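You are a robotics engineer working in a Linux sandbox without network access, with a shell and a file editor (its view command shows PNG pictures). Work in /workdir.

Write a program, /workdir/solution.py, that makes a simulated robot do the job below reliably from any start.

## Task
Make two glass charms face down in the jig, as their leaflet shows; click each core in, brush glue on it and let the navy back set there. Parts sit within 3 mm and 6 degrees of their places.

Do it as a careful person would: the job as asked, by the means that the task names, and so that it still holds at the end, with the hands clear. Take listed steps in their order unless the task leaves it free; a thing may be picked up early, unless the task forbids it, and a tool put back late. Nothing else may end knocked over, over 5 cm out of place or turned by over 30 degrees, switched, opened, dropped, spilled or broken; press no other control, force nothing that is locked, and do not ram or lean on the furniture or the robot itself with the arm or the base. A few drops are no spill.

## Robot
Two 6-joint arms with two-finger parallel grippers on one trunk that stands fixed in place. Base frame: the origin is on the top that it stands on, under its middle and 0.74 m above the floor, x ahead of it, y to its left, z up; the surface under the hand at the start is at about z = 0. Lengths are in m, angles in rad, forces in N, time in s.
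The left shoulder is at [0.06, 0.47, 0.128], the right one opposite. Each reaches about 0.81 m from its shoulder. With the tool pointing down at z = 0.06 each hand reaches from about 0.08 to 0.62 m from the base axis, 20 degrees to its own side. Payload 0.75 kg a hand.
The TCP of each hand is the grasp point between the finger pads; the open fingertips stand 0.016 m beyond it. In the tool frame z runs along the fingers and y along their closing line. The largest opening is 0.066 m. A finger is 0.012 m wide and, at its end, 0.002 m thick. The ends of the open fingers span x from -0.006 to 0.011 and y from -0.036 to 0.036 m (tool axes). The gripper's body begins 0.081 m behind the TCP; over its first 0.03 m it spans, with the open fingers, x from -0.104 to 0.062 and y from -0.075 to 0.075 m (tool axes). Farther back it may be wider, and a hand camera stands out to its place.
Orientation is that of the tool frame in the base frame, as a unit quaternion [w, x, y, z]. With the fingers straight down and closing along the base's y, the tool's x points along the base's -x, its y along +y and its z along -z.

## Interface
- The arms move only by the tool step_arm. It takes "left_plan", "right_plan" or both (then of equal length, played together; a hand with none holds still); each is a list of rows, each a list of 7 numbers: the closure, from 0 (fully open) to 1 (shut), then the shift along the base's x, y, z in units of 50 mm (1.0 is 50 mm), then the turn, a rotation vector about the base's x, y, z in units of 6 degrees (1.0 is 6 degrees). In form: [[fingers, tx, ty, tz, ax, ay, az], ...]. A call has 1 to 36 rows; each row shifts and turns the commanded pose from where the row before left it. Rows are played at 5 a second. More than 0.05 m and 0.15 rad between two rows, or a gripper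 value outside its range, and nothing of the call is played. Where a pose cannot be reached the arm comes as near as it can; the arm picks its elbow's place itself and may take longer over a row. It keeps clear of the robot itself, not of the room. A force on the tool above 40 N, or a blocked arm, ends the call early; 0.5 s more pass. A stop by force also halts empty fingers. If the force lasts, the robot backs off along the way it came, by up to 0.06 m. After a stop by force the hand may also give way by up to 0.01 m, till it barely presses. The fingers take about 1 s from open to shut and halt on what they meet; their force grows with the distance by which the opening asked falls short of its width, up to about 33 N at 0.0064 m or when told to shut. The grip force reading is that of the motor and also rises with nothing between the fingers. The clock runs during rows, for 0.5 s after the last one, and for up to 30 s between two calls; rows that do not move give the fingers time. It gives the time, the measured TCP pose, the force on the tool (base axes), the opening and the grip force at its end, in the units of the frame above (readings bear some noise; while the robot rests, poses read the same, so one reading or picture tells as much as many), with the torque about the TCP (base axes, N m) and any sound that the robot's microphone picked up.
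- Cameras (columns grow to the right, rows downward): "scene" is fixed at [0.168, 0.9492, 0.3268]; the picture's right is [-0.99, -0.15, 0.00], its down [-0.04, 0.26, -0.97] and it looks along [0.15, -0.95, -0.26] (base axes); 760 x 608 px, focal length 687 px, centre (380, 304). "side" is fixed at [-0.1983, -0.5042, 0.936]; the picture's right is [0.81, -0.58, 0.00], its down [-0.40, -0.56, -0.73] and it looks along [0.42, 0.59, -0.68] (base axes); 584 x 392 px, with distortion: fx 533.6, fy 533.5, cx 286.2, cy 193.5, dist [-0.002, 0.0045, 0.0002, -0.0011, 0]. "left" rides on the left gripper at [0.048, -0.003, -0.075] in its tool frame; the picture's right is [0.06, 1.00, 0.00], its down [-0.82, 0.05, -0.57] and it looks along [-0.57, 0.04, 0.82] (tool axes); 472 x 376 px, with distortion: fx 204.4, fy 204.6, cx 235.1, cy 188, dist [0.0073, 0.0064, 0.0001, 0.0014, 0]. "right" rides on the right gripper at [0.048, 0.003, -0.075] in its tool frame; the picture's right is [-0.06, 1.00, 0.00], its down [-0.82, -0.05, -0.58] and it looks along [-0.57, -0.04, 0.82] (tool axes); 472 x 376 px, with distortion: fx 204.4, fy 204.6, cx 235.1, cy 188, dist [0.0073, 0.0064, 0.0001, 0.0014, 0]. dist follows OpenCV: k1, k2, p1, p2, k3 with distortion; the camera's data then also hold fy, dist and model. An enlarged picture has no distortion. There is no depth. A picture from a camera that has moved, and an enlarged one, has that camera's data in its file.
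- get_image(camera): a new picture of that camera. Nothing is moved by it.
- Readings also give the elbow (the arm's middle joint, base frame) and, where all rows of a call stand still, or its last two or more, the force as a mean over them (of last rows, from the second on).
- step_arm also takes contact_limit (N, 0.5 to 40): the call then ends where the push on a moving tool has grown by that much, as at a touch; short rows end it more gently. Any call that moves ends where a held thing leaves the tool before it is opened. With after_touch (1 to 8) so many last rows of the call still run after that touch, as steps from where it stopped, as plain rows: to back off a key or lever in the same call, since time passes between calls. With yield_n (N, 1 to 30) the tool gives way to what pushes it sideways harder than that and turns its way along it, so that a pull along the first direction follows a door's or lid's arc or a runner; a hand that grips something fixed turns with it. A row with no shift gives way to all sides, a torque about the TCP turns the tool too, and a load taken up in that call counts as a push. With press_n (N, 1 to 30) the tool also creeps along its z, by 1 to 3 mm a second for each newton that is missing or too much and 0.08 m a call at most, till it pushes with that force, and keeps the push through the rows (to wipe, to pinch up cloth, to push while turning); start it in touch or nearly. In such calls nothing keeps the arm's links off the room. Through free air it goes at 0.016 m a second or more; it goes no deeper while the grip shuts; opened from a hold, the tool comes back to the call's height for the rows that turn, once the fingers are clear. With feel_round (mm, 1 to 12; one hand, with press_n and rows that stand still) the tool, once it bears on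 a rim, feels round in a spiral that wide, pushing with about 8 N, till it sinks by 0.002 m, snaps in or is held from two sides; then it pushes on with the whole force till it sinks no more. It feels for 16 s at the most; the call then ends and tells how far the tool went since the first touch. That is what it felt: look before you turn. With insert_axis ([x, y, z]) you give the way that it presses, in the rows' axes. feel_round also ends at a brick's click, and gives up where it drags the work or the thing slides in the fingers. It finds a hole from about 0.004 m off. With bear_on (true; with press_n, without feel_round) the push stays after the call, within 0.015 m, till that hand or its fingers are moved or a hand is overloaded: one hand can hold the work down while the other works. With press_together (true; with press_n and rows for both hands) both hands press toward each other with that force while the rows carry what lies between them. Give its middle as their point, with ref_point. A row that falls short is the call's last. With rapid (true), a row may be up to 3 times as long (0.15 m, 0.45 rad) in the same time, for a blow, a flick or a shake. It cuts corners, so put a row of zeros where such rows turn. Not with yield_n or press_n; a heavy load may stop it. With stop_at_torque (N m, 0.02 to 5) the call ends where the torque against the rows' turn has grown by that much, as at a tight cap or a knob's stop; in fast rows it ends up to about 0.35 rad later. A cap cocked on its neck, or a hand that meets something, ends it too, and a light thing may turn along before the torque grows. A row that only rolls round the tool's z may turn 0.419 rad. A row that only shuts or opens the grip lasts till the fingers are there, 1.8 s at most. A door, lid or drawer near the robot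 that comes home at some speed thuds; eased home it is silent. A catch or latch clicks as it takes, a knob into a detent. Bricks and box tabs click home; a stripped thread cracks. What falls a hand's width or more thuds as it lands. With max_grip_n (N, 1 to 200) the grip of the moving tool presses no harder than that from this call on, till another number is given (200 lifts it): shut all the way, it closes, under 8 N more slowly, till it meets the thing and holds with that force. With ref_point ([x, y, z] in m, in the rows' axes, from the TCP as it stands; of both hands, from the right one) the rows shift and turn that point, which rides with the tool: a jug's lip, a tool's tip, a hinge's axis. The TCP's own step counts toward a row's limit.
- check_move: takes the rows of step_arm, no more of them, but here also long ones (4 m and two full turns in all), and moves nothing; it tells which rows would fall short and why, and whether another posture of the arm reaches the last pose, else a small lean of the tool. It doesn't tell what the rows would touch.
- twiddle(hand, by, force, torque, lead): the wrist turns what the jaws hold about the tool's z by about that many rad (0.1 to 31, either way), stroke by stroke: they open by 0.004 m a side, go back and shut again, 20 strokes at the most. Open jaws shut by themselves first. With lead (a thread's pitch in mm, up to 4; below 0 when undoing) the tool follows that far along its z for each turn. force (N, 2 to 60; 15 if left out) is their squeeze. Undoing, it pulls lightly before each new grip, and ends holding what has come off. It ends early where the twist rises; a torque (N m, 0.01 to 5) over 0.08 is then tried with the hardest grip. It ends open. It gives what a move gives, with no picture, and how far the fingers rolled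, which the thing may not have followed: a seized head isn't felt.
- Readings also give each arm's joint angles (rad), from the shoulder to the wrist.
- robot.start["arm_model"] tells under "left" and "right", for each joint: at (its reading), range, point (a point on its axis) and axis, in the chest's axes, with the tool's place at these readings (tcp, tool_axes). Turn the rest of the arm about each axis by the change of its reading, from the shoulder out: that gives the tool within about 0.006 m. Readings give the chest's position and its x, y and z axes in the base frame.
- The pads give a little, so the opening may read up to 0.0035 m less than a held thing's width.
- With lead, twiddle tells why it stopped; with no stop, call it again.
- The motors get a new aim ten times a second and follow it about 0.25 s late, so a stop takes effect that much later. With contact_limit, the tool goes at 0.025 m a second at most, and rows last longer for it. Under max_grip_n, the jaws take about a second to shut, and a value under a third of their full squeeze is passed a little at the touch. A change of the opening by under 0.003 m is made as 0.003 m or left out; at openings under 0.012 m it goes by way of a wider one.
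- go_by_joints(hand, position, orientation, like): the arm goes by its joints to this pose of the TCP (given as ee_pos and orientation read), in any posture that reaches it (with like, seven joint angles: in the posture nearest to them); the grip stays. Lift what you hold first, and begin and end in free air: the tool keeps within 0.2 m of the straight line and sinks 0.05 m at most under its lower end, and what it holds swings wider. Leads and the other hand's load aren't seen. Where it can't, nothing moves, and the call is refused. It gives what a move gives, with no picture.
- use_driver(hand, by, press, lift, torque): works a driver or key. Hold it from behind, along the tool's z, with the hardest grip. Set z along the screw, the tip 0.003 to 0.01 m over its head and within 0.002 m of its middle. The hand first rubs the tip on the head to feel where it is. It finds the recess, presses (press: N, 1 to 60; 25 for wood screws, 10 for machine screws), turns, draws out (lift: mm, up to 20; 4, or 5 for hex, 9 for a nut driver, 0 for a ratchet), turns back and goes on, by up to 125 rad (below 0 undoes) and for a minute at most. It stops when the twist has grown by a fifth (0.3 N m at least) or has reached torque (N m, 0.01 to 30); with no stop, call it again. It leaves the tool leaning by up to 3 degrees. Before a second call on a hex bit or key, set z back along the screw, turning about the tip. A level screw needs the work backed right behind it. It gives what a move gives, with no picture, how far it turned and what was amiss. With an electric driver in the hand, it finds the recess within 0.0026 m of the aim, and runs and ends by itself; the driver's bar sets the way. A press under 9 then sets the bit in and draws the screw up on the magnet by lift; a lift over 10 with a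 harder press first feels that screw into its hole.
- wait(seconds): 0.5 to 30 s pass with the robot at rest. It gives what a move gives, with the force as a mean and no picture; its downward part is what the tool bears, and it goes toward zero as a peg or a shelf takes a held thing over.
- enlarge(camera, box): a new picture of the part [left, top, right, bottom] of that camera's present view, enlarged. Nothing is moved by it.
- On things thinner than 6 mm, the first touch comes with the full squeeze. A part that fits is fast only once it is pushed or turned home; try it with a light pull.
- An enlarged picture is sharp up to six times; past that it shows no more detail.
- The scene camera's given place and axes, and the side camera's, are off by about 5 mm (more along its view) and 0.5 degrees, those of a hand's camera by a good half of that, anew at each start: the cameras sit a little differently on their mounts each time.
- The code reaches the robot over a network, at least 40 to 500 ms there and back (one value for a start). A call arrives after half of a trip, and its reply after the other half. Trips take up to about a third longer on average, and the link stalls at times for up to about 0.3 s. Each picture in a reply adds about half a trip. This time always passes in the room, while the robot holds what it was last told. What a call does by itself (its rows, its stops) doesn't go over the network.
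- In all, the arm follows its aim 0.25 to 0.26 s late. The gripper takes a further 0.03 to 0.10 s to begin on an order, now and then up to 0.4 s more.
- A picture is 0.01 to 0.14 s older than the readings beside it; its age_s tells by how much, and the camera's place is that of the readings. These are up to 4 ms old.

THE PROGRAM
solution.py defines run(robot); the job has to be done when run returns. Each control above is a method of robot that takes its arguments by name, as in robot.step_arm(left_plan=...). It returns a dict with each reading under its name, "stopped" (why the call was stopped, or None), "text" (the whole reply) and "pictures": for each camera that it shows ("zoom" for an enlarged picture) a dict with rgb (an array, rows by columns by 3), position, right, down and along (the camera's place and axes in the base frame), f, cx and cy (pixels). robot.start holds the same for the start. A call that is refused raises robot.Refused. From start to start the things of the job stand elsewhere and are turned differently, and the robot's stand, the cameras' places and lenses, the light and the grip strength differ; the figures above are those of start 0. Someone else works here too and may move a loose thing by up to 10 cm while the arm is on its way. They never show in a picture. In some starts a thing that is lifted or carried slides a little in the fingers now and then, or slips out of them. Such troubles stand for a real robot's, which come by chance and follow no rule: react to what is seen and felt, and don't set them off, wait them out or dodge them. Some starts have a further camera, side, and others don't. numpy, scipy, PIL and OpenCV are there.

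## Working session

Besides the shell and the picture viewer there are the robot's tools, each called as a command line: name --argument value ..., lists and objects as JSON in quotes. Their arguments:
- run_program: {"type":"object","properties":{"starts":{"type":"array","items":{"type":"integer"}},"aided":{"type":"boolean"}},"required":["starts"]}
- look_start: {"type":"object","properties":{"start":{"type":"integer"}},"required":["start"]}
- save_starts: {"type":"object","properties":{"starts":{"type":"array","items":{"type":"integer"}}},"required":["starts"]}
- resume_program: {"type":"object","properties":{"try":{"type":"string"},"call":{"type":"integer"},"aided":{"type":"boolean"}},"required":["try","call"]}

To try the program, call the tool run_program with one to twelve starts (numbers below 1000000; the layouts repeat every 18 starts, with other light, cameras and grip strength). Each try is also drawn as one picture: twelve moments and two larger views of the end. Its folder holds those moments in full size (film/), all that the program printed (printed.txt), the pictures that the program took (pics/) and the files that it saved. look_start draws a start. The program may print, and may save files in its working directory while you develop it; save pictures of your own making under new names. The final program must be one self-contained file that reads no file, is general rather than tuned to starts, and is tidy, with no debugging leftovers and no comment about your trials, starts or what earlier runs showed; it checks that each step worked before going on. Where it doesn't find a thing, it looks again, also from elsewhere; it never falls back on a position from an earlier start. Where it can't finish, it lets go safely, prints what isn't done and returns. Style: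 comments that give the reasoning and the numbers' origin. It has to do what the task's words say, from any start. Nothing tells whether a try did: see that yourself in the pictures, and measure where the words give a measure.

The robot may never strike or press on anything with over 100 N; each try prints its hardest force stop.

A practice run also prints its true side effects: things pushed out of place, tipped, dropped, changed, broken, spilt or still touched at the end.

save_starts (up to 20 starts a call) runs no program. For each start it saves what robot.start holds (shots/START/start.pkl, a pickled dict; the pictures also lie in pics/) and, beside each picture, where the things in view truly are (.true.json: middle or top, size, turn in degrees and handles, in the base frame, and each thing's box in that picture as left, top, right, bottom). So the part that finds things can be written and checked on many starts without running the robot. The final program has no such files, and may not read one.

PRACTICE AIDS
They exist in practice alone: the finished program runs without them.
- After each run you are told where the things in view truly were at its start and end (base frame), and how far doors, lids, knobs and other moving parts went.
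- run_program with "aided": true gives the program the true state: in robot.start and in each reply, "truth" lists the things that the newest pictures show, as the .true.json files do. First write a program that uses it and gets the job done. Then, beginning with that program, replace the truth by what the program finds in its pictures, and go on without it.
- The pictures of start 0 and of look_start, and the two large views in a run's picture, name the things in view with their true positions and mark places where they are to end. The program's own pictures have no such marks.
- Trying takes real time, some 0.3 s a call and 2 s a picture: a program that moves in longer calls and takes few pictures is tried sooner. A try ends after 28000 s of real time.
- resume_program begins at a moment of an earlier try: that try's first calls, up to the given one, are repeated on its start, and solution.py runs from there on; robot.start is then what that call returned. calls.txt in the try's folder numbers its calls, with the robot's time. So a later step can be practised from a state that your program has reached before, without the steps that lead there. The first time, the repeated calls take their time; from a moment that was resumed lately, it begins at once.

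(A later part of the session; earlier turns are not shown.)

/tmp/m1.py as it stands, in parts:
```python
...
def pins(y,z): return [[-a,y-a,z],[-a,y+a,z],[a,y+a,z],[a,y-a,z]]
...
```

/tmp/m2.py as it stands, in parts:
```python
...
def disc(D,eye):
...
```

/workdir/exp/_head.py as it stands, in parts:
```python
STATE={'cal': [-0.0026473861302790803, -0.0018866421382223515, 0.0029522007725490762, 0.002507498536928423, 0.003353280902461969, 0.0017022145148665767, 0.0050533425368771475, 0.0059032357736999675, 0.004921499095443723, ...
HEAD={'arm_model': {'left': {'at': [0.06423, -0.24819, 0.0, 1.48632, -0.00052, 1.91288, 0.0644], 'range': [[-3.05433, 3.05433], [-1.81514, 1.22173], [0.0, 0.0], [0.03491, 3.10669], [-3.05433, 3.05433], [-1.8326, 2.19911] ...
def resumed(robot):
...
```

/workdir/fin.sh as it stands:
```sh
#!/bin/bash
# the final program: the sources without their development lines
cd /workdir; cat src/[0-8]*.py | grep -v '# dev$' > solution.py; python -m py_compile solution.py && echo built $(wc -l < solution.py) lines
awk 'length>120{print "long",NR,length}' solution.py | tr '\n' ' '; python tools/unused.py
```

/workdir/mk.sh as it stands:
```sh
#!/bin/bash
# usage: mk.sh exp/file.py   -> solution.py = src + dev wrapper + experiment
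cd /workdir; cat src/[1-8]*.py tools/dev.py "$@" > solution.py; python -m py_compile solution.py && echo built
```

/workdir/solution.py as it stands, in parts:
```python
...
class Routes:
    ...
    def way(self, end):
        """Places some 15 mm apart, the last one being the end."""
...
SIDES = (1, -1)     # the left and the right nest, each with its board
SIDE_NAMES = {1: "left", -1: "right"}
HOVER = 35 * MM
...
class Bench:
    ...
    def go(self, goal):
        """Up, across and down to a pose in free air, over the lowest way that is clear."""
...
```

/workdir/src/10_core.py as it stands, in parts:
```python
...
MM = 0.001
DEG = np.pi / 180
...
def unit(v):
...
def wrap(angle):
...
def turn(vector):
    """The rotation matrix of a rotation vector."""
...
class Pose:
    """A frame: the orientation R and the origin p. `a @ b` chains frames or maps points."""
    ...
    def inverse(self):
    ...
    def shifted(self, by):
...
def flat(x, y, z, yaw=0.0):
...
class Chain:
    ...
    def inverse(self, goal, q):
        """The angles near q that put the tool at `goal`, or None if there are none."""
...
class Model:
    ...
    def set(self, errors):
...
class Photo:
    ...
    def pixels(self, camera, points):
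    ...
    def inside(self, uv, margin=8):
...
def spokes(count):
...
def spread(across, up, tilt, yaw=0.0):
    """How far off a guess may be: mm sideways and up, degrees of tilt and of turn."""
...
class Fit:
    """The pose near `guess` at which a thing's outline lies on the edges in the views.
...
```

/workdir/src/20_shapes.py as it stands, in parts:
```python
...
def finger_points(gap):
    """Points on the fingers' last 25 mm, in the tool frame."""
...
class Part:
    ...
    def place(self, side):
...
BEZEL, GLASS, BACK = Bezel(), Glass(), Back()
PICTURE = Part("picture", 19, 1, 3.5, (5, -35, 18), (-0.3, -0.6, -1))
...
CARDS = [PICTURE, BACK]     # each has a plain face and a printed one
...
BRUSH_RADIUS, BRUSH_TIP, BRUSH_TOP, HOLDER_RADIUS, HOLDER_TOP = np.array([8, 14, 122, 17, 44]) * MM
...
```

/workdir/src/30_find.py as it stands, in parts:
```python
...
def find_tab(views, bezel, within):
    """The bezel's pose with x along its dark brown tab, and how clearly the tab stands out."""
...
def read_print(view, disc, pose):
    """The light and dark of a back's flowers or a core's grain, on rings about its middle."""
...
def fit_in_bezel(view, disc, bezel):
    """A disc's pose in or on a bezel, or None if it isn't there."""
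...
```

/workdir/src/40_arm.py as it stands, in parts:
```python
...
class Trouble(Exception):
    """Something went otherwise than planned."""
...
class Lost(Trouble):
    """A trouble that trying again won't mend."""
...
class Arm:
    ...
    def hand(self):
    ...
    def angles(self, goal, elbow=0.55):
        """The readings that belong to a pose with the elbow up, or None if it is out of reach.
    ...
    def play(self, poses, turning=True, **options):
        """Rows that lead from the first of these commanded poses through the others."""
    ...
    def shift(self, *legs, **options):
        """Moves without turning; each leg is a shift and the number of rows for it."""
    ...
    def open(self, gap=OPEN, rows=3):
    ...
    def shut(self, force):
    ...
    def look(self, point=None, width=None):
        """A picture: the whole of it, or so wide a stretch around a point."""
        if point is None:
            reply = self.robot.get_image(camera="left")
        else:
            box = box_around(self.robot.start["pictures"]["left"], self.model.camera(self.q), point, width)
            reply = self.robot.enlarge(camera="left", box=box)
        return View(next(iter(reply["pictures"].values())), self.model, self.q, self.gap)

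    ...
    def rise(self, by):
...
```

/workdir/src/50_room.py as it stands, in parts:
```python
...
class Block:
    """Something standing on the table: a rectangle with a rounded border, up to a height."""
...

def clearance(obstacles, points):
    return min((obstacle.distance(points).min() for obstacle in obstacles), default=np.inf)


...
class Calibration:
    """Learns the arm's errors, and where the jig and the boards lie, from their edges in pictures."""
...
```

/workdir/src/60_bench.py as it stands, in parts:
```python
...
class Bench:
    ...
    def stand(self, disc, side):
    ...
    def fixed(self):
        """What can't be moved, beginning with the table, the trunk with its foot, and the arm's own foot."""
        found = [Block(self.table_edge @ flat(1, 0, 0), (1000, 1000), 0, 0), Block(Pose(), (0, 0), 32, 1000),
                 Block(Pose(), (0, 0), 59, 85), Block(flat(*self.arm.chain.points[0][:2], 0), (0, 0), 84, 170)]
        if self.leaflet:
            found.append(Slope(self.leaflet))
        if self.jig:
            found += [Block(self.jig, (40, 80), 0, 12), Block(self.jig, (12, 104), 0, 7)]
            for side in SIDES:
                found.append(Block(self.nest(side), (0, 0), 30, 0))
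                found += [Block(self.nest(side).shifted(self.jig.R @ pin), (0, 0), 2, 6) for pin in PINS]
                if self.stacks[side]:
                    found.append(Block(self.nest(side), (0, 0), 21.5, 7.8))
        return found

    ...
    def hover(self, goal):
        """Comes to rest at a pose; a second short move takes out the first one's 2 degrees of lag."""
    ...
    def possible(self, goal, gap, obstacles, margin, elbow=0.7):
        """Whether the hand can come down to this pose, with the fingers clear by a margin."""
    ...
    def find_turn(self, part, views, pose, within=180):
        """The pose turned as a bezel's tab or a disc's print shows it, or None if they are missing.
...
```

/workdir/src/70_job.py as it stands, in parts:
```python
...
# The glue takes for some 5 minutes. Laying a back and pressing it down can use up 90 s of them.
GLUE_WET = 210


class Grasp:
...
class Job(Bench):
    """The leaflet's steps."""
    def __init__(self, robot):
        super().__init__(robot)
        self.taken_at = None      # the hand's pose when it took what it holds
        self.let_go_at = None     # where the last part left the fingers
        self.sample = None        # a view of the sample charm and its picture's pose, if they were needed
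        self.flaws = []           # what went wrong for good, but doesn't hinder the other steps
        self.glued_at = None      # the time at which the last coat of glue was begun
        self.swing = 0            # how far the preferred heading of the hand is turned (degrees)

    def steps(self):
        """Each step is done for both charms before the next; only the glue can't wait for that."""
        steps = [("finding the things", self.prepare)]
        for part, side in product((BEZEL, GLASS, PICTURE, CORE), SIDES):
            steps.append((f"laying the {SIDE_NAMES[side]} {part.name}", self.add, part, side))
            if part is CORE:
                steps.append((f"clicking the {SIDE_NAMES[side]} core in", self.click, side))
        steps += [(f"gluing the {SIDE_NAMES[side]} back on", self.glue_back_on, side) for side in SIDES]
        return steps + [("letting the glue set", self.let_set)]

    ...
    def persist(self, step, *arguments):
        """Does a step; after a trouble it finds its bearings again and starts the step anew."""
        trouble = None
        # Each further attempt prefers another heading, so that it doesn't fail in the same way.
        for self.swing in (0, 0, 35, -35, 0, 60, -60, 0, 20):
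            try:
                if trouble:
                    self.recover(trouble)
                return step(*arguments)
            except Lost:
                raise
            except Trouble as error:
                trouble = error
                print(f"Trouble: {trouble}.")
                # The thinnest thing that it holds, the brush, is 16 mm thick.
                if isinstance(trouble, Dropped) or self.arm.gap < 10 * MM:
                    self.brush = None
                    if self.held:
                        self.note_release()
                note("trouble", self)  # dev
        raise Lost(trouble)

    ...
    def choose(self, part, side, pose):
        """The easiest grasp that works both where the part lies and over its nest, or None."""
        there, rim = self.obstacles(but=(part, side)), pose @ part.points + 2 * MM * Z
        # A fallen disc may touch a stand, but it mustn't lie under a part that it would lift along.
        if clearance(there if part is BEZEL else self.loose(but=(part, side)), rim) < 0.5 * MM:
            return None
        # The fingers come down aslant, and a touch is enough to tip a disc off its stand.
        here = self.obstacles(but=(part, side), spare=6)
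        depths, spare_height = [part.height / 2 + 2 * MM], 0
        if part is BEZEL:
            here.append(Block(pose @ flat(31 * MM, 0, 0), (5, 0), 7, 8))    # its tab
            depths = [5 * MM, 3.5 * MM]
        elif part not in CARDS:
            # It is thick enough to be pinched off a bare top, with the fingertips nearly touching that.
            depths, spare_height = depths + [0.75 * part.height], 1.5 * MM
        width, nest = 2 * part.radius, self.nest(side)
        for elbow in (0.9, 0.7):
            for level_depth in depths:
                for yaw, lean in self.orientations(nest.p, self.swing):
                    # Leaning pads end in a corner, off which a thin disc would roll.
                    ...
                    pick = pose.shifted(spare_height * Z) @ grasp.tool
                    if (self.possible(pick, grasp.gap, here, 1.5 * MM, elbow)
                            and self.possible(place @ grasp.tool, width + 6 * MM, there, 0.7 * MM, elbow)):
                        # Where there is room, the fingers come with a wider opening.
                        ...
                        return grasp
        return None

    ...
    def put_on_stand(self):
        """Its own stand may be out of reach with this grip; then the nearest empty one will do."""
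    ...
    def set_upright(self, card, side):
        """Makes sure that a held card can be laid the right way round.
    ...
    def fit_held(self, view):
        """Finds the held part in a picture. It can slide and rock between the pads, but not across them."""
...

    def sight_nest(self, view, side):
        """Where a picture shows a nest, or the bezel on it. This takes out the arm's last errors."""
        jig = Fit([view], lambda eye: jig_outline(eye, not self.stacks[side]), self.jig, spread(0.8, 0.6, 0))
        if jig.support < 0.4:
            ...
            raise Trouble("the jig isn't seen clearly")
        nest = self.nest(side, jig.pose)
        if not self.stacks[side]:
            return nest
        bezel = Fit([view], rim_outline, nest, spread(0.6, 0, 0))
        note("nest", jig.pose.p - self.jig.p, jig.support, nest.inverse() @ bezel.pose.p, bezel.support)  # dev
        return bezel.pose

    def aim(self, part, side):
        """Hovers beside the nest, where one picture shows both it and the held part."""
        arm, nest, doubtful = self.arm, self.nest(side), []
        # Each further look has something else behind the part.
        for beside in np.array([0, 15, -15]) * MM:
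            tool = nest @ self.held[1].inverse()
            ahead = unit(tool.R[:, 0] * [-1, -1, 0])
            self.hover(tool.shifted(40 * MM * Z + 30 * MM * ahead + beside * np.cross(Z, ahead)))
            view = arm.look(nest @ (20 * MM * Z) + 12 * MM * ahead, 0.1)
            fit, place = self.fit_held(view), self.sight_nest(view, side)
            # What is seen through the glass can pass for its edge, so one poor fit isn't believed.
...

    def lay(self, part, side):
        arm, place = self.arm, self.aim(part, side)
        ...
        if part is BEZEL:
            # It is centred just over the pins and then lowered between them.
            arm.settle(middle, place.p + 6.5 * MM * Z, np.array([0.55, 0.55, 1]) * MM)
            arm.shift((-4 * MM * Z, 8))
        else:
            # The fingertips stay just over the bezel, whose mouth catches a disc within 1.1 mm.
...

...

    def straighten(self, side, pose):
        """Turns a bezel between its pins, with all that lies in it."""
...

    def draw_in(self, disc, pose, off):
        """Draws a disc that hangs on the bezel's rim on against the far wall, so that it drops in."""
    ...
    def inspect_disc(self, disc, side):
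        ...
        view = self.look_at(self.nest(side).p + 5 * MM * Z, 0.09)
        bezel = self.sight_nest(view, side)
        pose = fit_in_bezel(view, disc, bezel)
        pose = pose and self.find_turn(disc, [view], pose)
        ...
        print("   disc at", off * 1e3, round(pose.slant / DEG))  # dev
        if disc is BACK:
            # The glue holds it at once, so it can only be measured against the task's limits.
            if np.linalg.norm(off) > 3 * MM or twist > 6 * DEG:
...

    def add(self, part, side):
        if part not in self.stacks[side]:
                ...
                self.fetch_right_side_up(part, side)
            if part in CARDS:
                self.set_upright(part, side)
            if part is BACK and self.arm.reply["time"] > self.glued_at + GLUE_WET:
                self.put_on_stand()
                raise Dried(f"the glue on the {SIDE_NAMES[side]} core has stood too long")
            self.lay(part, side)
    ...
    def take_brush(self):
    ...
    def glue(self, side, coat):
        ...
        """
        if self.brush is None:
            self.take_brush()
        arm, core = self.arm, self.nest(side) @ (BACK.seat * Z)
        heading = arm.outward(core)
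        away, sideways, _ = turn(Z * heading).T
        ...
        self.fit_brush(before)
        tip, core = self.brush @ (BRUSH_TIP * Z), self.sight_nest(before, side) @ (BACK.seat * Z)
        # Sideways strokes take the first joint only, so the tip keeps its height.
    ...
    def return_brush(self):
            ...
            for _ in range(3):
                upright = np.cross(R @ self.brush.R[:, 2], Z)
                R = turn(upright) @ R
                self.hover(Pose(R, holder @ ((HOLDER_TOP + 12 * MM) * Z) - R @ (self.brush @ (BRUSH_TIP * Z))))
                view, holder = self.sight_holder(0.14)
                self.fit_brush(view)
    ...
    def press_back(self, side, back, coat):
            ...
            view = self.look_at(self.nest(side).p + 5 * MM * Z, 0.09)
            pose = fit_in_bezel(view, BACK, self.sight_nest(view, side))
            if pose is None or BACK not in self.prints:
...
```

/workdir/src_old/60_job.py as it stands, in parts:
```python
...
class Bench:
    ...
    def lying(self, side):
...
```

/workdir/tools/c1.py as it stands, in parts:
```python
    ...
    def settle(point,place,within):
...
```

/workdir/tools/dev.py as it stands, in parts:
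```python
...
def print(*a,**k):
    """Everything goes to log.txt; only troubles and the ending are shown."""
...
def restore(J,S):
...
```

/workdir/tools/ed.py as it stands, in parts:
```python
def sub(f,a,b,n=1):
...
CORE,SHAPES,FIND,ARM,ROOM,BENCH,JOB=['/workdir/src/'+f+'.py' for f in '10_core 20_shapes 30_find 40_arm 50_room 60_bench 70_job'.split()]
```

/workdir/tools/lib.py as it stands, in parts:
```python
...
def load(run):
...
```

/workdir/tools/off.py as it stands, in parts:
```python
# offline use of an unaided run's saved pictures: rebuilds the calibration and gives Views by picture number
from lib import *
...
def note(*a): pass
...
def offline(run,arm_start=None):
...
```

```bash
cd /workdir && cat tools/ed.py | head -30; cat > tools/e40.py <<'E'
from ed import *
sub(BENCH,'''                    found.append(Block(self.nest(side), (0, 0), 21.5, 7.8))
''','''                    found += [Block(self.nest(side), (0, 0), 21.5, 7.8), tab_block(self.nest(side))]
''')
sub(ROOM,'''def clearance(obstacles, points):''','''def tab_block(bezel):
    return Block(bezel @ flat(31 * MM, 0, 0), (5, 0), 7, 7.8)


def clearance(obstacles, points):''')
sub(JOB,'''            here.append(Block(pose @ flat(31 * MM, 0, 0), (5, 0), 7, 8))    # its tab
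''','''            here.append(tab_block(pose))
''')
sub(JOB,'''                    if (self.possible(pick, grasp.gap, here, 1.5 * MM, elbow)
''','''                    if ((part is BEZEL or clearance(there, pick @ finger_points(width)) > 0)     # as they close
                            and self.possible(pick, grasp.gap, here, 1.5 * MM, elbow)
''')
sub(JOB,'''        self.swing = 0 ''','''        self.jostled = set()      # the sides whose bezel hasn't been checked since the last trouble
        self.swing = 0 ''')
sub(JOB,'''                trouble = error
''','''                trouble, self.jostled = error, set(SIDES)
''')
sub(JOB,'''        return steps + [("letting the glue set", self.let_set)]''',
'''        steps += [(f"checking the {SIDE_NAMES[side]} bezel", self.check_bezel, side) for side in SIDES]
        return steps + [("letting the glue set", self.let_set)]''')
sub(JOB,'''    def sight_nest(self, view, side):
        """Where a picture shows a nest, or the bezel on it. This takes out the arm's last errors."""
''','''    def sight_nest(self, view, side):
        """Where a picture shows a nest. This takes out the arm's last errors."""
''')
sub(JOB,'''        nest = self.nest(side, jig.pose)
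        if not self.stacks[side]:
            return nest
        bezel = Fit([view], rim_outline, nest, spread(0.6, 0, 0))
        note("nest", jig.pose.p - self.jig.p, jig.support, nest.inverse() @ bezel.pose.p, bezel.support)  # dev
        return bezel.pose
''','''        return self.nest(side, jig.pose)

    def sight_seat(self, view, side):
        """Where a picture shows a nest, or the bezel on it."""
        nest = self.sight_nest(view, side)
        return Fit([view], rim_outline, nest, spread(0.6, 0, 0)).pose if self.stacks[side] else nest

    def hover_beside(self, side, height, sideways=0):
        """Holds the part just beyond its nest, where one picture shows both. Returns the direction to there."""
        tool = self.nest(side) @ self.held[1].inverse()
        ahead = unit(tool.R[:, 0] * [-1, -1, 0])
        self.hover(tool.shifted(height * Z + 30 * MM * ahead + sideways * np.cross(Z, ahead)))
        return ahead
''')
sub(JOB,'''        """Hovers beside the nest, where one picture shows both it and the held part."""
''','''        """Learns how the part lies between the pads; returns where it is to go."""
''')
sub(JOB,'''        for beside in np.array([0, 15, -15]) * MM:
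            tool = nest @ self.held[1].inverse()
            ahead = unit(tool.R[:, 0] * [-1, -1, 0])
            self.hover(tool.shifted(40 * MM * Z + 30 * MM * ahead + beside * np.cross(Z, ahead)))
''','''        for sideways in np.array([0, 15, -15]) * MM:
            ahead = self.hover_beside(side, 40 * MM, sideways)
''')
sub(JOB,'fit, place = self.fit_held(view), self.sight_nest(view, side)','fit, place = self.fit_held(view), self.sight_seat(view, side)')
sub(JOB,'        bezel = self.sight_nest(view, side)\n','        bezel = self.sight_seat(view, side)\n')
sub(JOB,'self.sight_nest(before, side) @','self.sight_seat(before, side) @')
sub(JOB,'fit_in_bezel(view, BACK, self.sight_nest(view, side))','fit_in_bezel(view, BACK, self.sight_seat(view, side))')
s=open(JOB).read()
a=s.index('    def straighten('); b=s.index('    def draw_in(')
s=s[:a]+'''    def straighten(self, side, pose, nest):
        """Sets a bezel straight between its pins, with all that lies in it."""
        arm, grasp = self.arm, self.choose(BEZEL, side, pose)
        if grasp is None:
            raise Lost(f"the {SIDE_NAMES[side]} bezel can't be set straight")
        self.hover((pose @ grasp.tool).shifted(HOVER * Z))
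        arm.open(grasp.gap, 1)
        arm.settle(grasp.point, pose @ grasp.tool @ grasp.point, np.array([1, 1, 0.6]) * MM)
        arm.shut(BEZEL.force)
        if np.linalg.norm(pose.p - nest.p) > 2 * MM:
            held = arm.hand.inverse() @ pose
            held.p[1] = 0
            arm.rise(15 * MM)
            self.hover((nest @ held.inverse()).shifted(15 * MM * Z))
            self.lower_bezel(held.p, nest)
        else:
            twists = np.linspace(0, wrap(nest.yaw - pose.yaw), 6)
            arm.play([pose @ flat(0, 0, 0, twist) @ pose.inverse() @ arm.hand for twist in twists])
        arm.open(grasp.gap, 1)
        arm.rise(HOVER)

    def keep_straight(self, side, view, bezel, nest):
        """What falls on a bezel or is slid over it can turn it. This mends that, and a shift out of the pins."""
        pose = self.find_turn(BEZEL, [view], bezel, 25) or bezel
        print("   tab", round(wrap(pose.yaw - nest.yaw) / DEG), (pose.p - nest.p) * 1e3)  # dev
        if abs(wrap(pose.yaw - nest.yaw)) > 4.5 * DEG or np.linalg.norm(pose.p - nest.p) > 2 * MM:
            if self.held:
                self.put_on_stand()
            self.straighten(side, pose, nest)
            raise Trouble(f"the {SIDE_NAMES[side]} bezel lay askew")

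    def check_bezel(self, side):
        """Fingers that fetch a fallen part from beside a bezel may turn that, or lever it out of its pins."""
        if side not in self.jostled:
            return
        if self.held:
            self.hover_beside(side, 75 * MM)      # from lower down the disc would hide the tab
        view = (self.arm.look if self.held else self.look_at)(self.nest(side).p + 5 * MM * Z, 0.1)
        nest = self.sight_nest(view, side)
        seated, lifted = (Fit([view], rim_outline, nest.shifted(lift * Z), doubt)
                          for lift, doubt in ((0, spread(0.4, 0, 0)), (2 * MM, spread(3.5, 1, 4))))
        print("   check", round(seated.support, 2), round(lifted.support, 2), (lifted.pose.p - nest.p) * 1e3)  # dev
        note("fits", seated, lifted)  # dev
        self.keep_straight(side, view, (lifted if lifted.support > max(seated.support + 0.25, 0.6) else seated).pose, nest)
        self.jostled.discard(side)

'''+s[b:]
a=s.index('        if disc is BACK:\n            # The glue holds it at once'); b=s.index('    def add(self')
s=s[:a]+'''        # The bezel leaves 1.1 mm of play.
        if disc is not BACK and (pose.slant > 2 * DEG or np.linalg.norm(off) > 1.5 * MM):
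            self.draw_in(disc, pose, off)
            raise Trouble(f"the {SIDE_NAMES[side]} {disc.name} didn't lie right")
        self.keep_straight(side, view, bezel, bezel)
        # The glue holds a back at once, so it can only be measured against the task's limits.
        if disc is BACK and (np.linalg.norm(off) > 3 * MM or twist > 6 * DEG):
            self.flaws.append(f"the {SIDE_NAMES[side]} back has stuck {np.linalg.norm(off) / MM:.1f} mm "
                              f"and {twist / DEG:.0f} degrees off its place")
        return pose

'''+s[b:]
open(JOB,'w').write(s)
sub(JOB,'''            if part in CARDS:
                self.set_upright(part, side)
''','''            if part in CARDS:
                self.set_upright(part, side)
            if part is not BEZEL:
                self.check_bezel(side)
''')
sub(JOB,'''            # It is centred just over the pins and then lowered between them.
            arm.settle(middle, place.p + 6.5 * MM * Z, np.array([0.55, 0.55, 1]) * MM)
            arm.shift((-4 * MM * Z, 8))
''','''            self.lower_bezel(middle, place)
''')
sub(JOB,'''    def lay(self, part, side):''','''    def lower_bezel(self, middle, nest):
        """It is centred just over the pins and then lowered between them."""
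        self.arm.settle(middle, nest.p + 6.5 * MM * Z, np.array([0.55, 0.55, 1]) * MM)
        self.arm.shift((-4 * MM * Z, 8))

    def lay(self, part, side):''')
sub(JOB,'''        if self.brush is None:
            self.take_brush()
        arm, core''','''        if self.brush is None:
            self.check_bezel(side)
            self.take_brush()
        arm, core''')
sub(JOB,'''                upright = np.cross(R @ self.brush.R[:, 2], Z)
                R = turn(upright) @ R
                self.hover(Pose(R, holder @ ((HOLDER_TOP + 12 * MM) * Z) - R @ (self.brush @ (BRUSH_TIP * Z))))
''','''                # If it has rocked between the pads, the arm may not reach it upright; it goes in aslant too.
                upright, over = np.cross(R @ self.brush.R[:, 2], Z), holder @ ((HOLDER_TOP + 12 * MM) * Z)
                for share in np.linspace(1, 0, 11):
                    tool = Pose(turn(share * upright) @ R, over) @ Pose(p=-(self.brush @ (BRUSH_TIP * Z)))
                    if arm.angles(tool.shifted(10 * MM * Z)) is not None:
                        break
                self.hover(tool)
                R = tool.R
''')
E
cp -r src src_bak10; python tools/e40.py && ./fin.sh
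cat > tools/c3.py <<'E'
from off import *
import sys
run=sys.argv[1]; first=int(sys.argv[2])
J,V,N=offline(run); arm=J.arm
J.stacks={1:[BEZEL,GLASS,PICTURE,CORE],-1:[BEZEL,GLASS,PICTURE,CORE]}
for i in N:
    if i<first: continue
    v=V(i)
    for side in SIDES:
        n=J.nest(side); uv=v.pixels(v.camera,n@(23*MM*spokes(8)+7*MM*Z)); 
        if not v.inside(uv).all() or np.ptp(uv[:,0])<100: continue
        try: nest=J.sight_nest(v,side)
        except Trouble: continue
        seated, lifted = (Fit([v], rim_outline, nest.shifted(lift * Z), doubt) for lift, doubt in ((0, spread(0.4, 0, 0)), (2 * MM, spread(3.5, 1, 4))))
        b=(lifted if lifted.support > max(seated.support + 0.25, 0.6) else seated).pose
        t,c=find_tab([v],b,25)
        print(run[-2:],i,side,'%.2f %.2f'%(seated.support,lifted.support),((lifted.pose.p-nest.p)*1e3).round(1),round(lifted.pose.slant/DEG),'|',round(np.linalg.norm(b.p-nest.p)*1e3,1),'tab',round(wrap(t.yaw-nest.yaw)/DEG),round(c,2))
E
python tools/c3.py 104_start97 330 > /tmp/a97 & python tools/c3.py 104_start96 440 > /tmp/a96 & python tools/c3.py 102_start84 330 > /tmp/a84;  wait; cat /tmp/a97 /tmp/a96 /tmp/a84
```

```text
def sub(f,a,b,n=1):
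    s=open(f).read(); assert s.count(a)>=1,(f,a); open(f,'w').write(s.replace(a,b) if n==0 else s.replace(a,b,n))
def between(f,a,b,new):
    s=open(f).read(); i=s.index(a); j=s.index(b,i) if b else len(s); open(f,'w').write(s[:i]+new+s[j:])
CORE,SHAPES,FIND,ARM,ROOM,BENCH,JOB=['/workdir/src/'+f+'.py' for f in '10_core 20_shapes 30_find 40_arm 50_room 60_bench 70_job'.split()]
built 2449 lines
long 2225 123 unused local board_outline {'eye'}
unused local rim_outline {'eye'}
unused local outline {'eye'}
unused attrs set()
False False
97 334 1 0.95 0.96 [-0.5 -0.2  0.1] 0 | 0.5 tab 2 0.48
97 367 -1 0.95 0.95 [0.5 0.2 0.1] 0 | 0.6 tab 3 0.53
97 389 -1 0.57 0.67 [-0.3 -1.3 -1. ] 5 | 0.7 tab 5 0.56
97 411 -1 0.62 0.62 [ 1.5 -2.7 -3.5] 3 | 0.7 tab 5 0.56
97 440 1 0.92 0.69 [-0.7 -0.  -0.6] 5 | 1.1 tab 1 0.49
97 474 1 0.38 1.00 [-3.7  3.9  2.3] 8 | 5.9 tab -15 0.31
97 710 1 0.49 0.84 [-3.6  5.   0.3] 9 | 6.1 tab -14 0.46
97 710 -1 0.59 0.67 [-0.2 -1.7 -1.1] 4 | 0.7 tab 5 0.47
96 445 -1 0.74 0.74 [-0.4  0.2  1.7] 5 | 0.7 tab -1 0.55
96 462 -1 0.97 0.98 [ 0.   0.9 -0.2] 0 | 0.9 tab -1 0.55
96 486 -1 0.58 0.72 [-0.6 -1.  -1. ] 5 | 0.5 tab 2 0.56
96 509 -1 0.63 0.67 [ 0.6 -2.5 -3.3] 5 | 0.5 tab 2 0.56
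96 538 1 0.96 0.97 [ 0.2  0.  -0.2] 0 | 0.2 tab -1 0.47
96 558 1 1.00 1.00 [-0.1  1.6 -0. ] 1 | 1.5 tab 10 0.46
96 562 1 1.00 1.00 [-0.1  1.4 -0.1] 2 | 1.4 tab 12 0.31
96 570 1 0.84 0.70 [0.2 1.4 0. ] 7 | 1.4 tab 10 0.55
96 583 1 0.84 0.84 [-1.   0.1  0. ] 1 | 1.0 tab 1 0.54
96 595 1 0.81 0.85 [-1.   0.1 -0.1] 1 | 1.0 tab 0 0.55
96 682 -1 0.90 0.86 [-0.1  0.8 -0.1] 1 | 0.8 tab -1 0.55
96 694 -1 0.91 0.72 [ 0.1  0.8 -0.3] 7 | 0.9 tab -2 0.55
84 347 -1 0.96 0.98 [-0.6 -0.4  0.2] 0 | 0.7 tab 0 0.56
84 371 -1 0.72 0.73 [-0.4 -3.2 -2.5] 4 | 0.5 tab 2 0.56
84 430 1 0.86 0.72 [-1.   1.  -0.3] 4 | 0.7 tab -1 0.55
84 441 1 0.84 0.68 [-0.2  0.4 -0.2] 6 | 0.7 tab -1 0.55
```

```bash
cd /workdir && cat > tools/e41.py <<'E'
from ed import *
sub(JOB,'np.linalg.norm(pose.p - nest.p) > 2 * MM','np.linalg.norm(pose.p - nest.p) > ON_A_PIN',0)
sub(JOB,'GLUE_WET = 210\n','GLUE_WET = 210\nON_A_PIN = 2.5 * MM     # a bezel between its pins seems at most 1.5 mm off the middle, and one on a pin over 4 mm\n')
sub(JOB,'''        self.keep_straight(side, view, (lifted if lifted.support > max(seated.support + 0.25, 0.6) else seated).pose, nest)
''','''        bezel = lifted if lifted.support > max(seated.support + 0.25, 0.6) else seated
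        self.keep_straight(side, view, bezel.pose, nest)
''')
E
python tools/e41.py; ./fin.sh; cat > tools/mkoff.py <<'E'
# builds a resume head from an unaided run's pictures
from off import *
import re
out={}
for run,backpic,pics in [('104_start97',428,(440,746)),('104_start96',524,(538,))]:
    cals=[]
    orig=Calibration.adjust
    def adj(self,*a,**k):
        r=orig(self,*a,**k); cals[:]=[self.x.copy()]; return r
    Calibration.adjust=adj
    J,V,N=offline(run); Calibration.adjust=orig
    calls=[l.split() for l in open(f'runs/{run}/calls.txt') if 'enlarge' in l or 'get_image' in l]
    assert len(calls)==len(N),(len(calls),len(N))
    v=V(backpic); fit=Fit([v],BACK.outline,J.lying[BACK,1],spread(2.5,.7,.7)); print('back',fit.support); pr=read_print(v,BACK,fit.pose)
    st=pickle.load(open(f'shots/{run[-2:]}/start.pkl','rb'))
    P=lambda p:(p.R.tolist(),p.p.tolist())
    pic={k:(np.asarray(v).tolist() if k!='rgb' else None) for k,v in st['pictures']['left'].items()}
    for p in pics:
        c=calls[N.index(p)]; print(run,p,c)
        out[float(c[1])]=dict(pic=p,head={'arm_model':st['arm_model'],'chest position':st['chest position'],'pictures':{'left':pic}},
          S=dict(cal=cals[0].tolist(),jig=P(J.jig),leaflet=P(J.leaflet),boards={s:P(b) for s,b in J.boards.items()},lying={('back',s):P(J.lying[BACK,s]) for s in SIDES},unsure=[],stacks={1:4,-1:4},closure=0.,slack=J.arm.slack.tolist(),held=None,brush=None,taken=None,prints={'back':pr.round(5).tolist()}))
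open('exp/_off.py','w').write('CASES='+repr(out)+'\n')
E
python tools/mkoff.py
cat > exp/nest.py <<'E'
def experiment(robot):
    t=robot.start['time']; C=CASES[min(CASES,key=lambda k:abs(k-t))]; H=C['head']; H['pictures']['left']['rgb']=np.zeros((376,472,3),np.uint8)
    r=robot.start if 'left_ee_pos' in robot.start else robot._r.wait(seconds=.5)
    robot.start={**r,**H}; robot.log[0]=('start',{},robot.start)
    J=Job(robot); restore(J,C['S']); robot.notes+=[('cal',np.array(C['S']['cal']),J.jig.R,J.jig.p)]
    J.jostled=set(SIDES); J.glued_at=t-75
    if C['pic']==746:
        J.arm.closure=1.; J.unsure.add((BACK,1)); J.glued_at=t
        a=np.array([-.19,-.01,-.98]); a=unit(a); R=np.stack([np.cross(Y,a),Y,a],1); R=Rotation.from_matrix(R).as_matrix()
        J.brush=Pose(R,np.array([15.6,.6,60.2])*MM-BRUSH_TIP*a)
        J.persist(J.return_brush); print('! brush back',J.arm.reply['time']-t)
    else:
        J.arm.closure=.3; J.lying.pop((BACK,1)); J.stacks[1].append(BACK); J.let_go_at=flat(*(J.nest(1).p+[.02,-.022,0])[:2],0,J.stand(BACK,1).yaw)
    try: J.persist(J.press_back,1,J.persist(J.add,BACK,1),C['pic']==746)
    except Dried as e: print('! dried')
    J.persist(J.check_bezel,1); J.persist(J.check_bezel,-1)
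    print('! end',J.flaws,J.arm.reply['time']-t)
E
./mk.sh exp/_off.py exp/nest.py
```

```text
built 2451 lines
unused local board_outline {'eye'}
unused local rim_outline {'eye'}
unused local outline {'eye'}
unused attrs set()
False False
back 0.90625
104_start97 440 ['386', '1055.4', 's', 'enlarge']
104_start97 746 ['682', '1853.5', 's', 'enlarge']
back 0.9270833333333334
104_start96 538 ['482', '1161.2', 's', 'enlarge']
built
```

resume_program --try "104_start97" --call 682

```text
start 97: the program ran to its end; ended at 2198 s after 145 calls; force stops 0; side effects: none; picture: runs/106_start97/film.png
truly, at the start (base frame, m): brass bezel middle [0.403, 0.253, 0.004], turned -39.0 degrees; glass cabochon middle [0.202, 0.436, 0.018], turned -87.0 degrees; picture disc middle [0.285, 0.37, 0.019], turned -87.0 degrees; navy card back middle [0.357, 0.373, 0.019], turned -87.0 degrees; brass bezel middle [0.284, -0.033, 0.012], turned 48.0 degrees; glass cabochon middle [0.194, -0.042, 0.018], turned -109.0 degrees; picture disc middle [0.292, -0.002, 0.019], turned -109.0 degrees; navy card back middle [0.361, -0.026, 0.019], turned -109.0 degrees; inked core middle [0.282, 0.44, 0.02], turned -87.0 degrees; inked core middle [0.27, -0.068, 0.02], turned -109.0 degrees; album page middle [0.375, -0.463, 0.017], turned -90.0 degrees; album page middle [0.375, -0.551, 0.017], turned -90.0 degrees; album front cover middle [0.375, -0.375, 0.018], turned -90.0 degrees; album leaflet middle [0.559, -0.375, 0.133], turned -90.0 degrees; page board middle [0.375, -0.375, 0.008], turned -90.0 degrees; nut board middle [0.245, -0.525, 0.004], turned -90.0 degrees
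truly, at the end (base frame, m): brass bezel middle [0.288, 0.203, 0.024], turned -106.0 degrees; glass cabochon middle [0.279, 0.205, 0.022], turned -107.0 degrees; picture disc middle [0.28, 0.205, 0.026], turned -106.0 degrees; navy card back middle [0.357, 0.373, 0.019], turned -82.0 degrees; brass bezel middle [0.295, 0.121, 0.024], turned -88.0 degrees; glass cabochon middle [0.285, 0.121, 0.02], turned -89.0 degrees; picture disc middle [0.285, 0.12, 0.024], turned -89.0 degrees; navy card back middle [0.359, -0.021, 0.019], turned -108.0 degrees; inked core middle [0.28, 0.205, 0.028], turned -108.0 degrees; inked core middle [0.285, 0.121, 0.026], turned -89.0 degrees; sample charm middle [0.355, 0.443, 0.014], turned -87.0 degrees; left layer board middle [0.278, 0.405, 0.009], turned -87.0 degrees; album page middle [0.375, -0.463, 0.017], turned -90.0 degrees; album page middle [0.375, -0.551, 0.017], turned -90.0 degrees; album front cover middle [0.375, -0.375, 0.018], turned -90.0 degrees; album leaflet middle [0.559, -0.375, 0.133], turned -90.0 degrees
 13 ! brush back 32.90000000000009
 28 Trouble: the held thing has left the fingers.
 32 Trouble: the left back isn't in the bezel.
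145 ! ~~~~~~~~~~^^^^^^^^^^^^^^^^^^
  File "solution.py", line 2219, in straighten
    raise Lost(f"the {SIDE_NAMES[side]} bezel can't be set straight")
<run_path>.Lost: the left bezel can't be set straight
```

resume_program --try "104_start97" --call 386

```text
start 97: the program ran to its end; ended at 1171 s after 47 calls; force stops 0; side effects: none; picture: runs/107_start97/film.png
truly, at the start (base frame, m): brass bezel middle [0.403, 0.253, 0.004], turned -39.0 degrees; glass cabochon middle [0.202, 0.436, 0.018], turned -87.0 degrees; picture disc middle [0.285, 0.37, 0.019], turned -87.0 degrees; navy card back middle [0.357, 0.373, 0.019], turned -87.0 degrees; brass bezel middle [0.284, -0.033, 0.012], turned 48.0 degrees; glass cabochon middle [0.194, -0.042, 0.018], turned -109.0 degrees; picture disc middle [0.292, -0.002, 0.019], turned -109.0 degrees; navy card back middle [0.361, -0.026, 0.019], turned -109.0 degrees; inked core middle [0.282, 0.44, 0.02], turned -87.0 degrees; inked core middle [0.27, -0.068, 0.02], turned -109.0 degrees; album page middle [0.375, -0.463, 0.017], turned -90.0 degrees; album page middle [0.375, -0.551, 0.017], turned -90.0 degrees; album front cover middle [0.375, -0.375, 0.018], turned -90.0 degrees; album leaflet middle [0.559, -0.375, 0.133], turned -90.0 degrees; page board middle [0.375, -0.375, 0.008], turned -90.0 degrees; nut board middle [0.245, -0.525, 0.004], turned -90.0 degrees
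truly, at the end (base frame, m): brass bezel middle [0.294, 0.2, 0.024], turned -88.0 degrees; glass cabochon middle [0.284, 0.2, 0.02], turned -90.0 degrees; picture disc middle [0.284, 0.2, 0.024], turned -90.0 degrees; navy card back middle [0.284, 0.2, 0.028], turned -89.0 degrees; brass bezel middle [0.295, 0.121, 0.024], turned -88.0 degrees; glass cabochon middle [0.285, 0.121, 0.02], turned -89.0 degrees; picture disc middle [0.285, 0.12, 0.024], turned -89.0 degrees; navy card back middle [0.359, -0.021, 0.019], turned -108.0 degrees; inked core middle [0.284, 0.2, 0.026], turned -90.0 degrees; inked core middle [0.285, 0.121, 0.026], turned -89.0 degrees; right layer board middle [0.275, -0.03, 0.022], turned -108.0 degrees; album page middle [0.375, -0.463, 0.017], turned -90.0 degrees; brush glue middle [0.329, -0.084, 0.068], turned -114.0 degrees; album page middle [0.375, -0.551, 0.017], turned -90.0 degrees; album front cover middle [0.375, -0.375, 0.018], turned -90.0 degrees; album leaflet middle [0.559, -0.375, 0.133], turned -90.0 degrees
  3 Trouble: the left back isn't in the bezel.
 47 ! end [] 115.09999999999991
```

```bash
cd /workdir; ls -dt runs/* | head -3; for r in $(ls -dt runs/* | head -2); do echo == $r; cut -c1-130 $r/log.txt | head -70; done
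```

```text
runs/107_start97
runs/106_start97
runs/104_start97
== runs/107_start97
  3    in bezel 0.33 0.33
  3 Trouble: the left back isn't in the bezel.
  7   examine back [307.53 176.24  19.62] 26 0.9 
  7   print 0.96 3
 11 back 1 [-0.35  0.55  0.63] 0.9 yaw -58 lean -23
 17    pick [ 0.28 -0.36  0.41]
 23    check 0.85 0.98 [-1.05  0.34 -0.26]
 23    tab 0 [-1.    0.17 -0.  ]
 27    held [-0.63  0.31 -0.25] -0.2 0.97
 27   print 0.97 1
 27   tab 1
 29    lay [  0.11   0.54 -13.4 ]
 34    in bezel 0.88 0.88
 34   print 0.96 2
 34    inspect tab 2 0 TRUE 
 34    disc at [-0.45 -0.42  0.  ] 0
 34    tab 2 [0. 0. 0.]
 41   press 6 [0.08 0.09 0.04] 183.0999999999999
 45    in bezel 0.92 0.92
 45   pressed 0.96
 47    check 0.99 0.99 [-0.08  0.62  0.09]
 47    tab 2 [-0.05  0.56 -0.  ]
 47 ! end [] 115.09999999999991
== runs/106_start97
  4   holder [-2.31  5.45 -0.07] 0.84
  4   brush tip moved [-0.07 -0.21 -0.04] 0.55
  7   holder [-2.11  5.34  0.04] 0.82
  7   brush tip moved [ 0.16 -0.07 -0.27] 0.61
 13   holder [-1.4   4.69 -0.59] 0.91
 13   standing 0.71 3
 13 ! brush back 32.90000000000009
 18   examine back [353.26 370.54  17.36] 0 0.88 
 18   print 0.96 128
 22 back 1 [-0.16  0.57  0.98] 0.88 yaw 85 lean 0
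 25    pick [ 0.2  -0.32 -0.33]
 28 Trouble: the held thing has left the fingers.
 32    in bezel 0.17 0.49
 32 Trouble: the left back isn't in the bezel.
 36   examine back [310.16 198.18  -3.26] 2 0.4 
 36   print 0.12 44
 48 board 1 [-0.08  0.25  0.  ] 0
 48 board -1 [-2.07  4.    0.  ] 1
 50   ring [325.7  218.37  11.  ] 0.49
 54   examine back [326.53 217.88   7.85] 27 0.94 
 54   print 0.95 17
 61   slide from [ 0.14 -0.56 -2.18] by [18.    0.04  0.  ]
 62    slid [-7.98  1.43 -3.79] 0.1
 63    slid [-1.09  0.64 -7.25] 0.1
 64    slid [ 0.27 -0.   -7.98] 0.1
 65    back by [-3.38  1.66 -0.  ] now [ 0.42 -0.44 -8.19]
 71   examine back [347.25 219.83  -1.74] 1 0.3 
 71   print 0.11 139
 83 board 1 [ 0.02 -0.01 -0.  ] 0
 83 board -1 [ 0.02  0.22 -0.  ] 0
 85   ring [329.02 219.98  20.  ] 0.54
 89   examine back [328.52 217.08   6.72] 25 0.94 
 89   print 0.95 -1
 96   slide from [ 0.88 -0.78 -1.95] by [18.   -0.01  0.  ]
 97    slid [-7.91  1.67 -4.18] 0.1
 98    slid [-1.9   0.25 -7.16] 0.1
 99    slid [ 0.01 -0.05 -8.25] 0.1
100    back by [-4.24  1.49 -0.  ] now [ 0.86 -0.34 -8.87]
106   examine back [347.92 219.67   0.47] 4 0.31 
106   print 0.09 -136
118 board 1 [-0.1  -0.13  0.  ] 0
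118 board -1 [-0.04 -0.21 -0.  ] 0
120   ring [330.02 217.78  11.  ] 0.53
124   examine back [330.29 216.67   6.67] 24 0.93 
124   print 0.95 -1
128 back 1 [-0.41 -0.25  0.24] 0.91 yaw -1 lean -24
131    pick [0.58 0.02 0.39]
137    check 0.21 0.94 [-6.03  5.55  1.32]
137    tab 0 [-6.03  5.55  1.32]
145 ! ~~~~~~~~~~^^^^^^^^^^^^^^^^^^
  File "solution.py", line 2219, in straighten
    raise Lost(f"the {SIDE_NAMES[side]} bezel can't be set straight")
<run_path>.Lost: the left bezel can't be set straight

Traceback (most recent call last):
  File "solution.py", line 2520, in run
    try: experiment(rec)
         ~~~~~~~~~~^^^^^
  File "solution.py", line 2567, in experiment
    try: J.persist(J.press_back,1,J.persist(J.add,BACK,1),C['pic']==746)
                                  ~~~~~~~~~^^^^^^^^^^^^^^
  File "solution.py", line 1683, in persist
    return step(*arguments)
  File "solution.py", line 2305, in add
    self.check_bezel(side)
    ~~~~~~~~~~~~~~~~^^^^^^
  File "solution.py", line 2259, in check_bezel
    self.keep_straight(side, view, bezel.pose, nest)
    ~~~~~~~~~~~~~~~~~~^^^^^^^^^^^^^^^^^^^^^^^^^^^^^^
  File "solution.py", line 2243, in keep_straight
```

```bash
cd /workdir && cat > tools/e42.py <<'E'
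from ed import *
sub(JOB,'''        arm, grasp = self.arm, self.choose(BEZEL, side, pose)
        if grasp is None:
''','''        # While the grasp is chosen, the bezel mustn't count as being in its own way.
        arm, stack, self.stacks[side] = self.arm, self.stacks[side], []
        grasp, self.stacks[side] = self.choose(BEZEL, side, pose), stack
        if grasp is None:
''')
sub(JOB,'''                self.put_on_stand()
            self.straighten(side, pose, nest)
''','''                self.put_on_stand()
                self.check_bezel(side)      # with a free hand it is seen better
            else:
                self.straighten(side, pose, nest)
''')
E
python tools/e42.py; ./fin.sh; cat > tools/c4.py <<'E'
from off import *
J,V,N=offline('104_start97'); arm=J.arm
J.stacks={1:[BEZEL,GLASS,PICTURE,CORE],-1:[BEZEL,GLASS,PICTURE,CORE]}
J.lying={k:v for k,v in J.lying.items() if k[0] is BACK}
n=J.nest(1)
for off,yaw,tilt in [((-6,5.5,1.3),-18,8),((-3.6,4,2.3),-15,8),((0,0,0),10,0)]:
    p=Pose(turn(unit(np.cross([-1,1,0],Z))*tilt*DEG)@turn(Z*yaw*DEG)@n.R,n.p+np.array(off)*MM)
    a=J.choose(BEZEL,1,p); st=J.stacks[1]; J.stacks[1]=[]; b=J.choose(BEZEL,1,p); J.stacks[1]=st
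    print(off,a is not None,b is not None)
E
timeout 100 python tools/c4.py; grep -n "# dev" solution.py | head -3; cp solution.py solution_108.py.bak
```

```text
built 2455 lines
unused local board_outline {'eye'}
unused local rim_outline {'eye'}
unused local outline {'eye'}
unused attrs set()
False False
(-6, 5.5, 1.3) False True
(-3.6, 4, 2.3) False True
(0, 0, 0) True True
```

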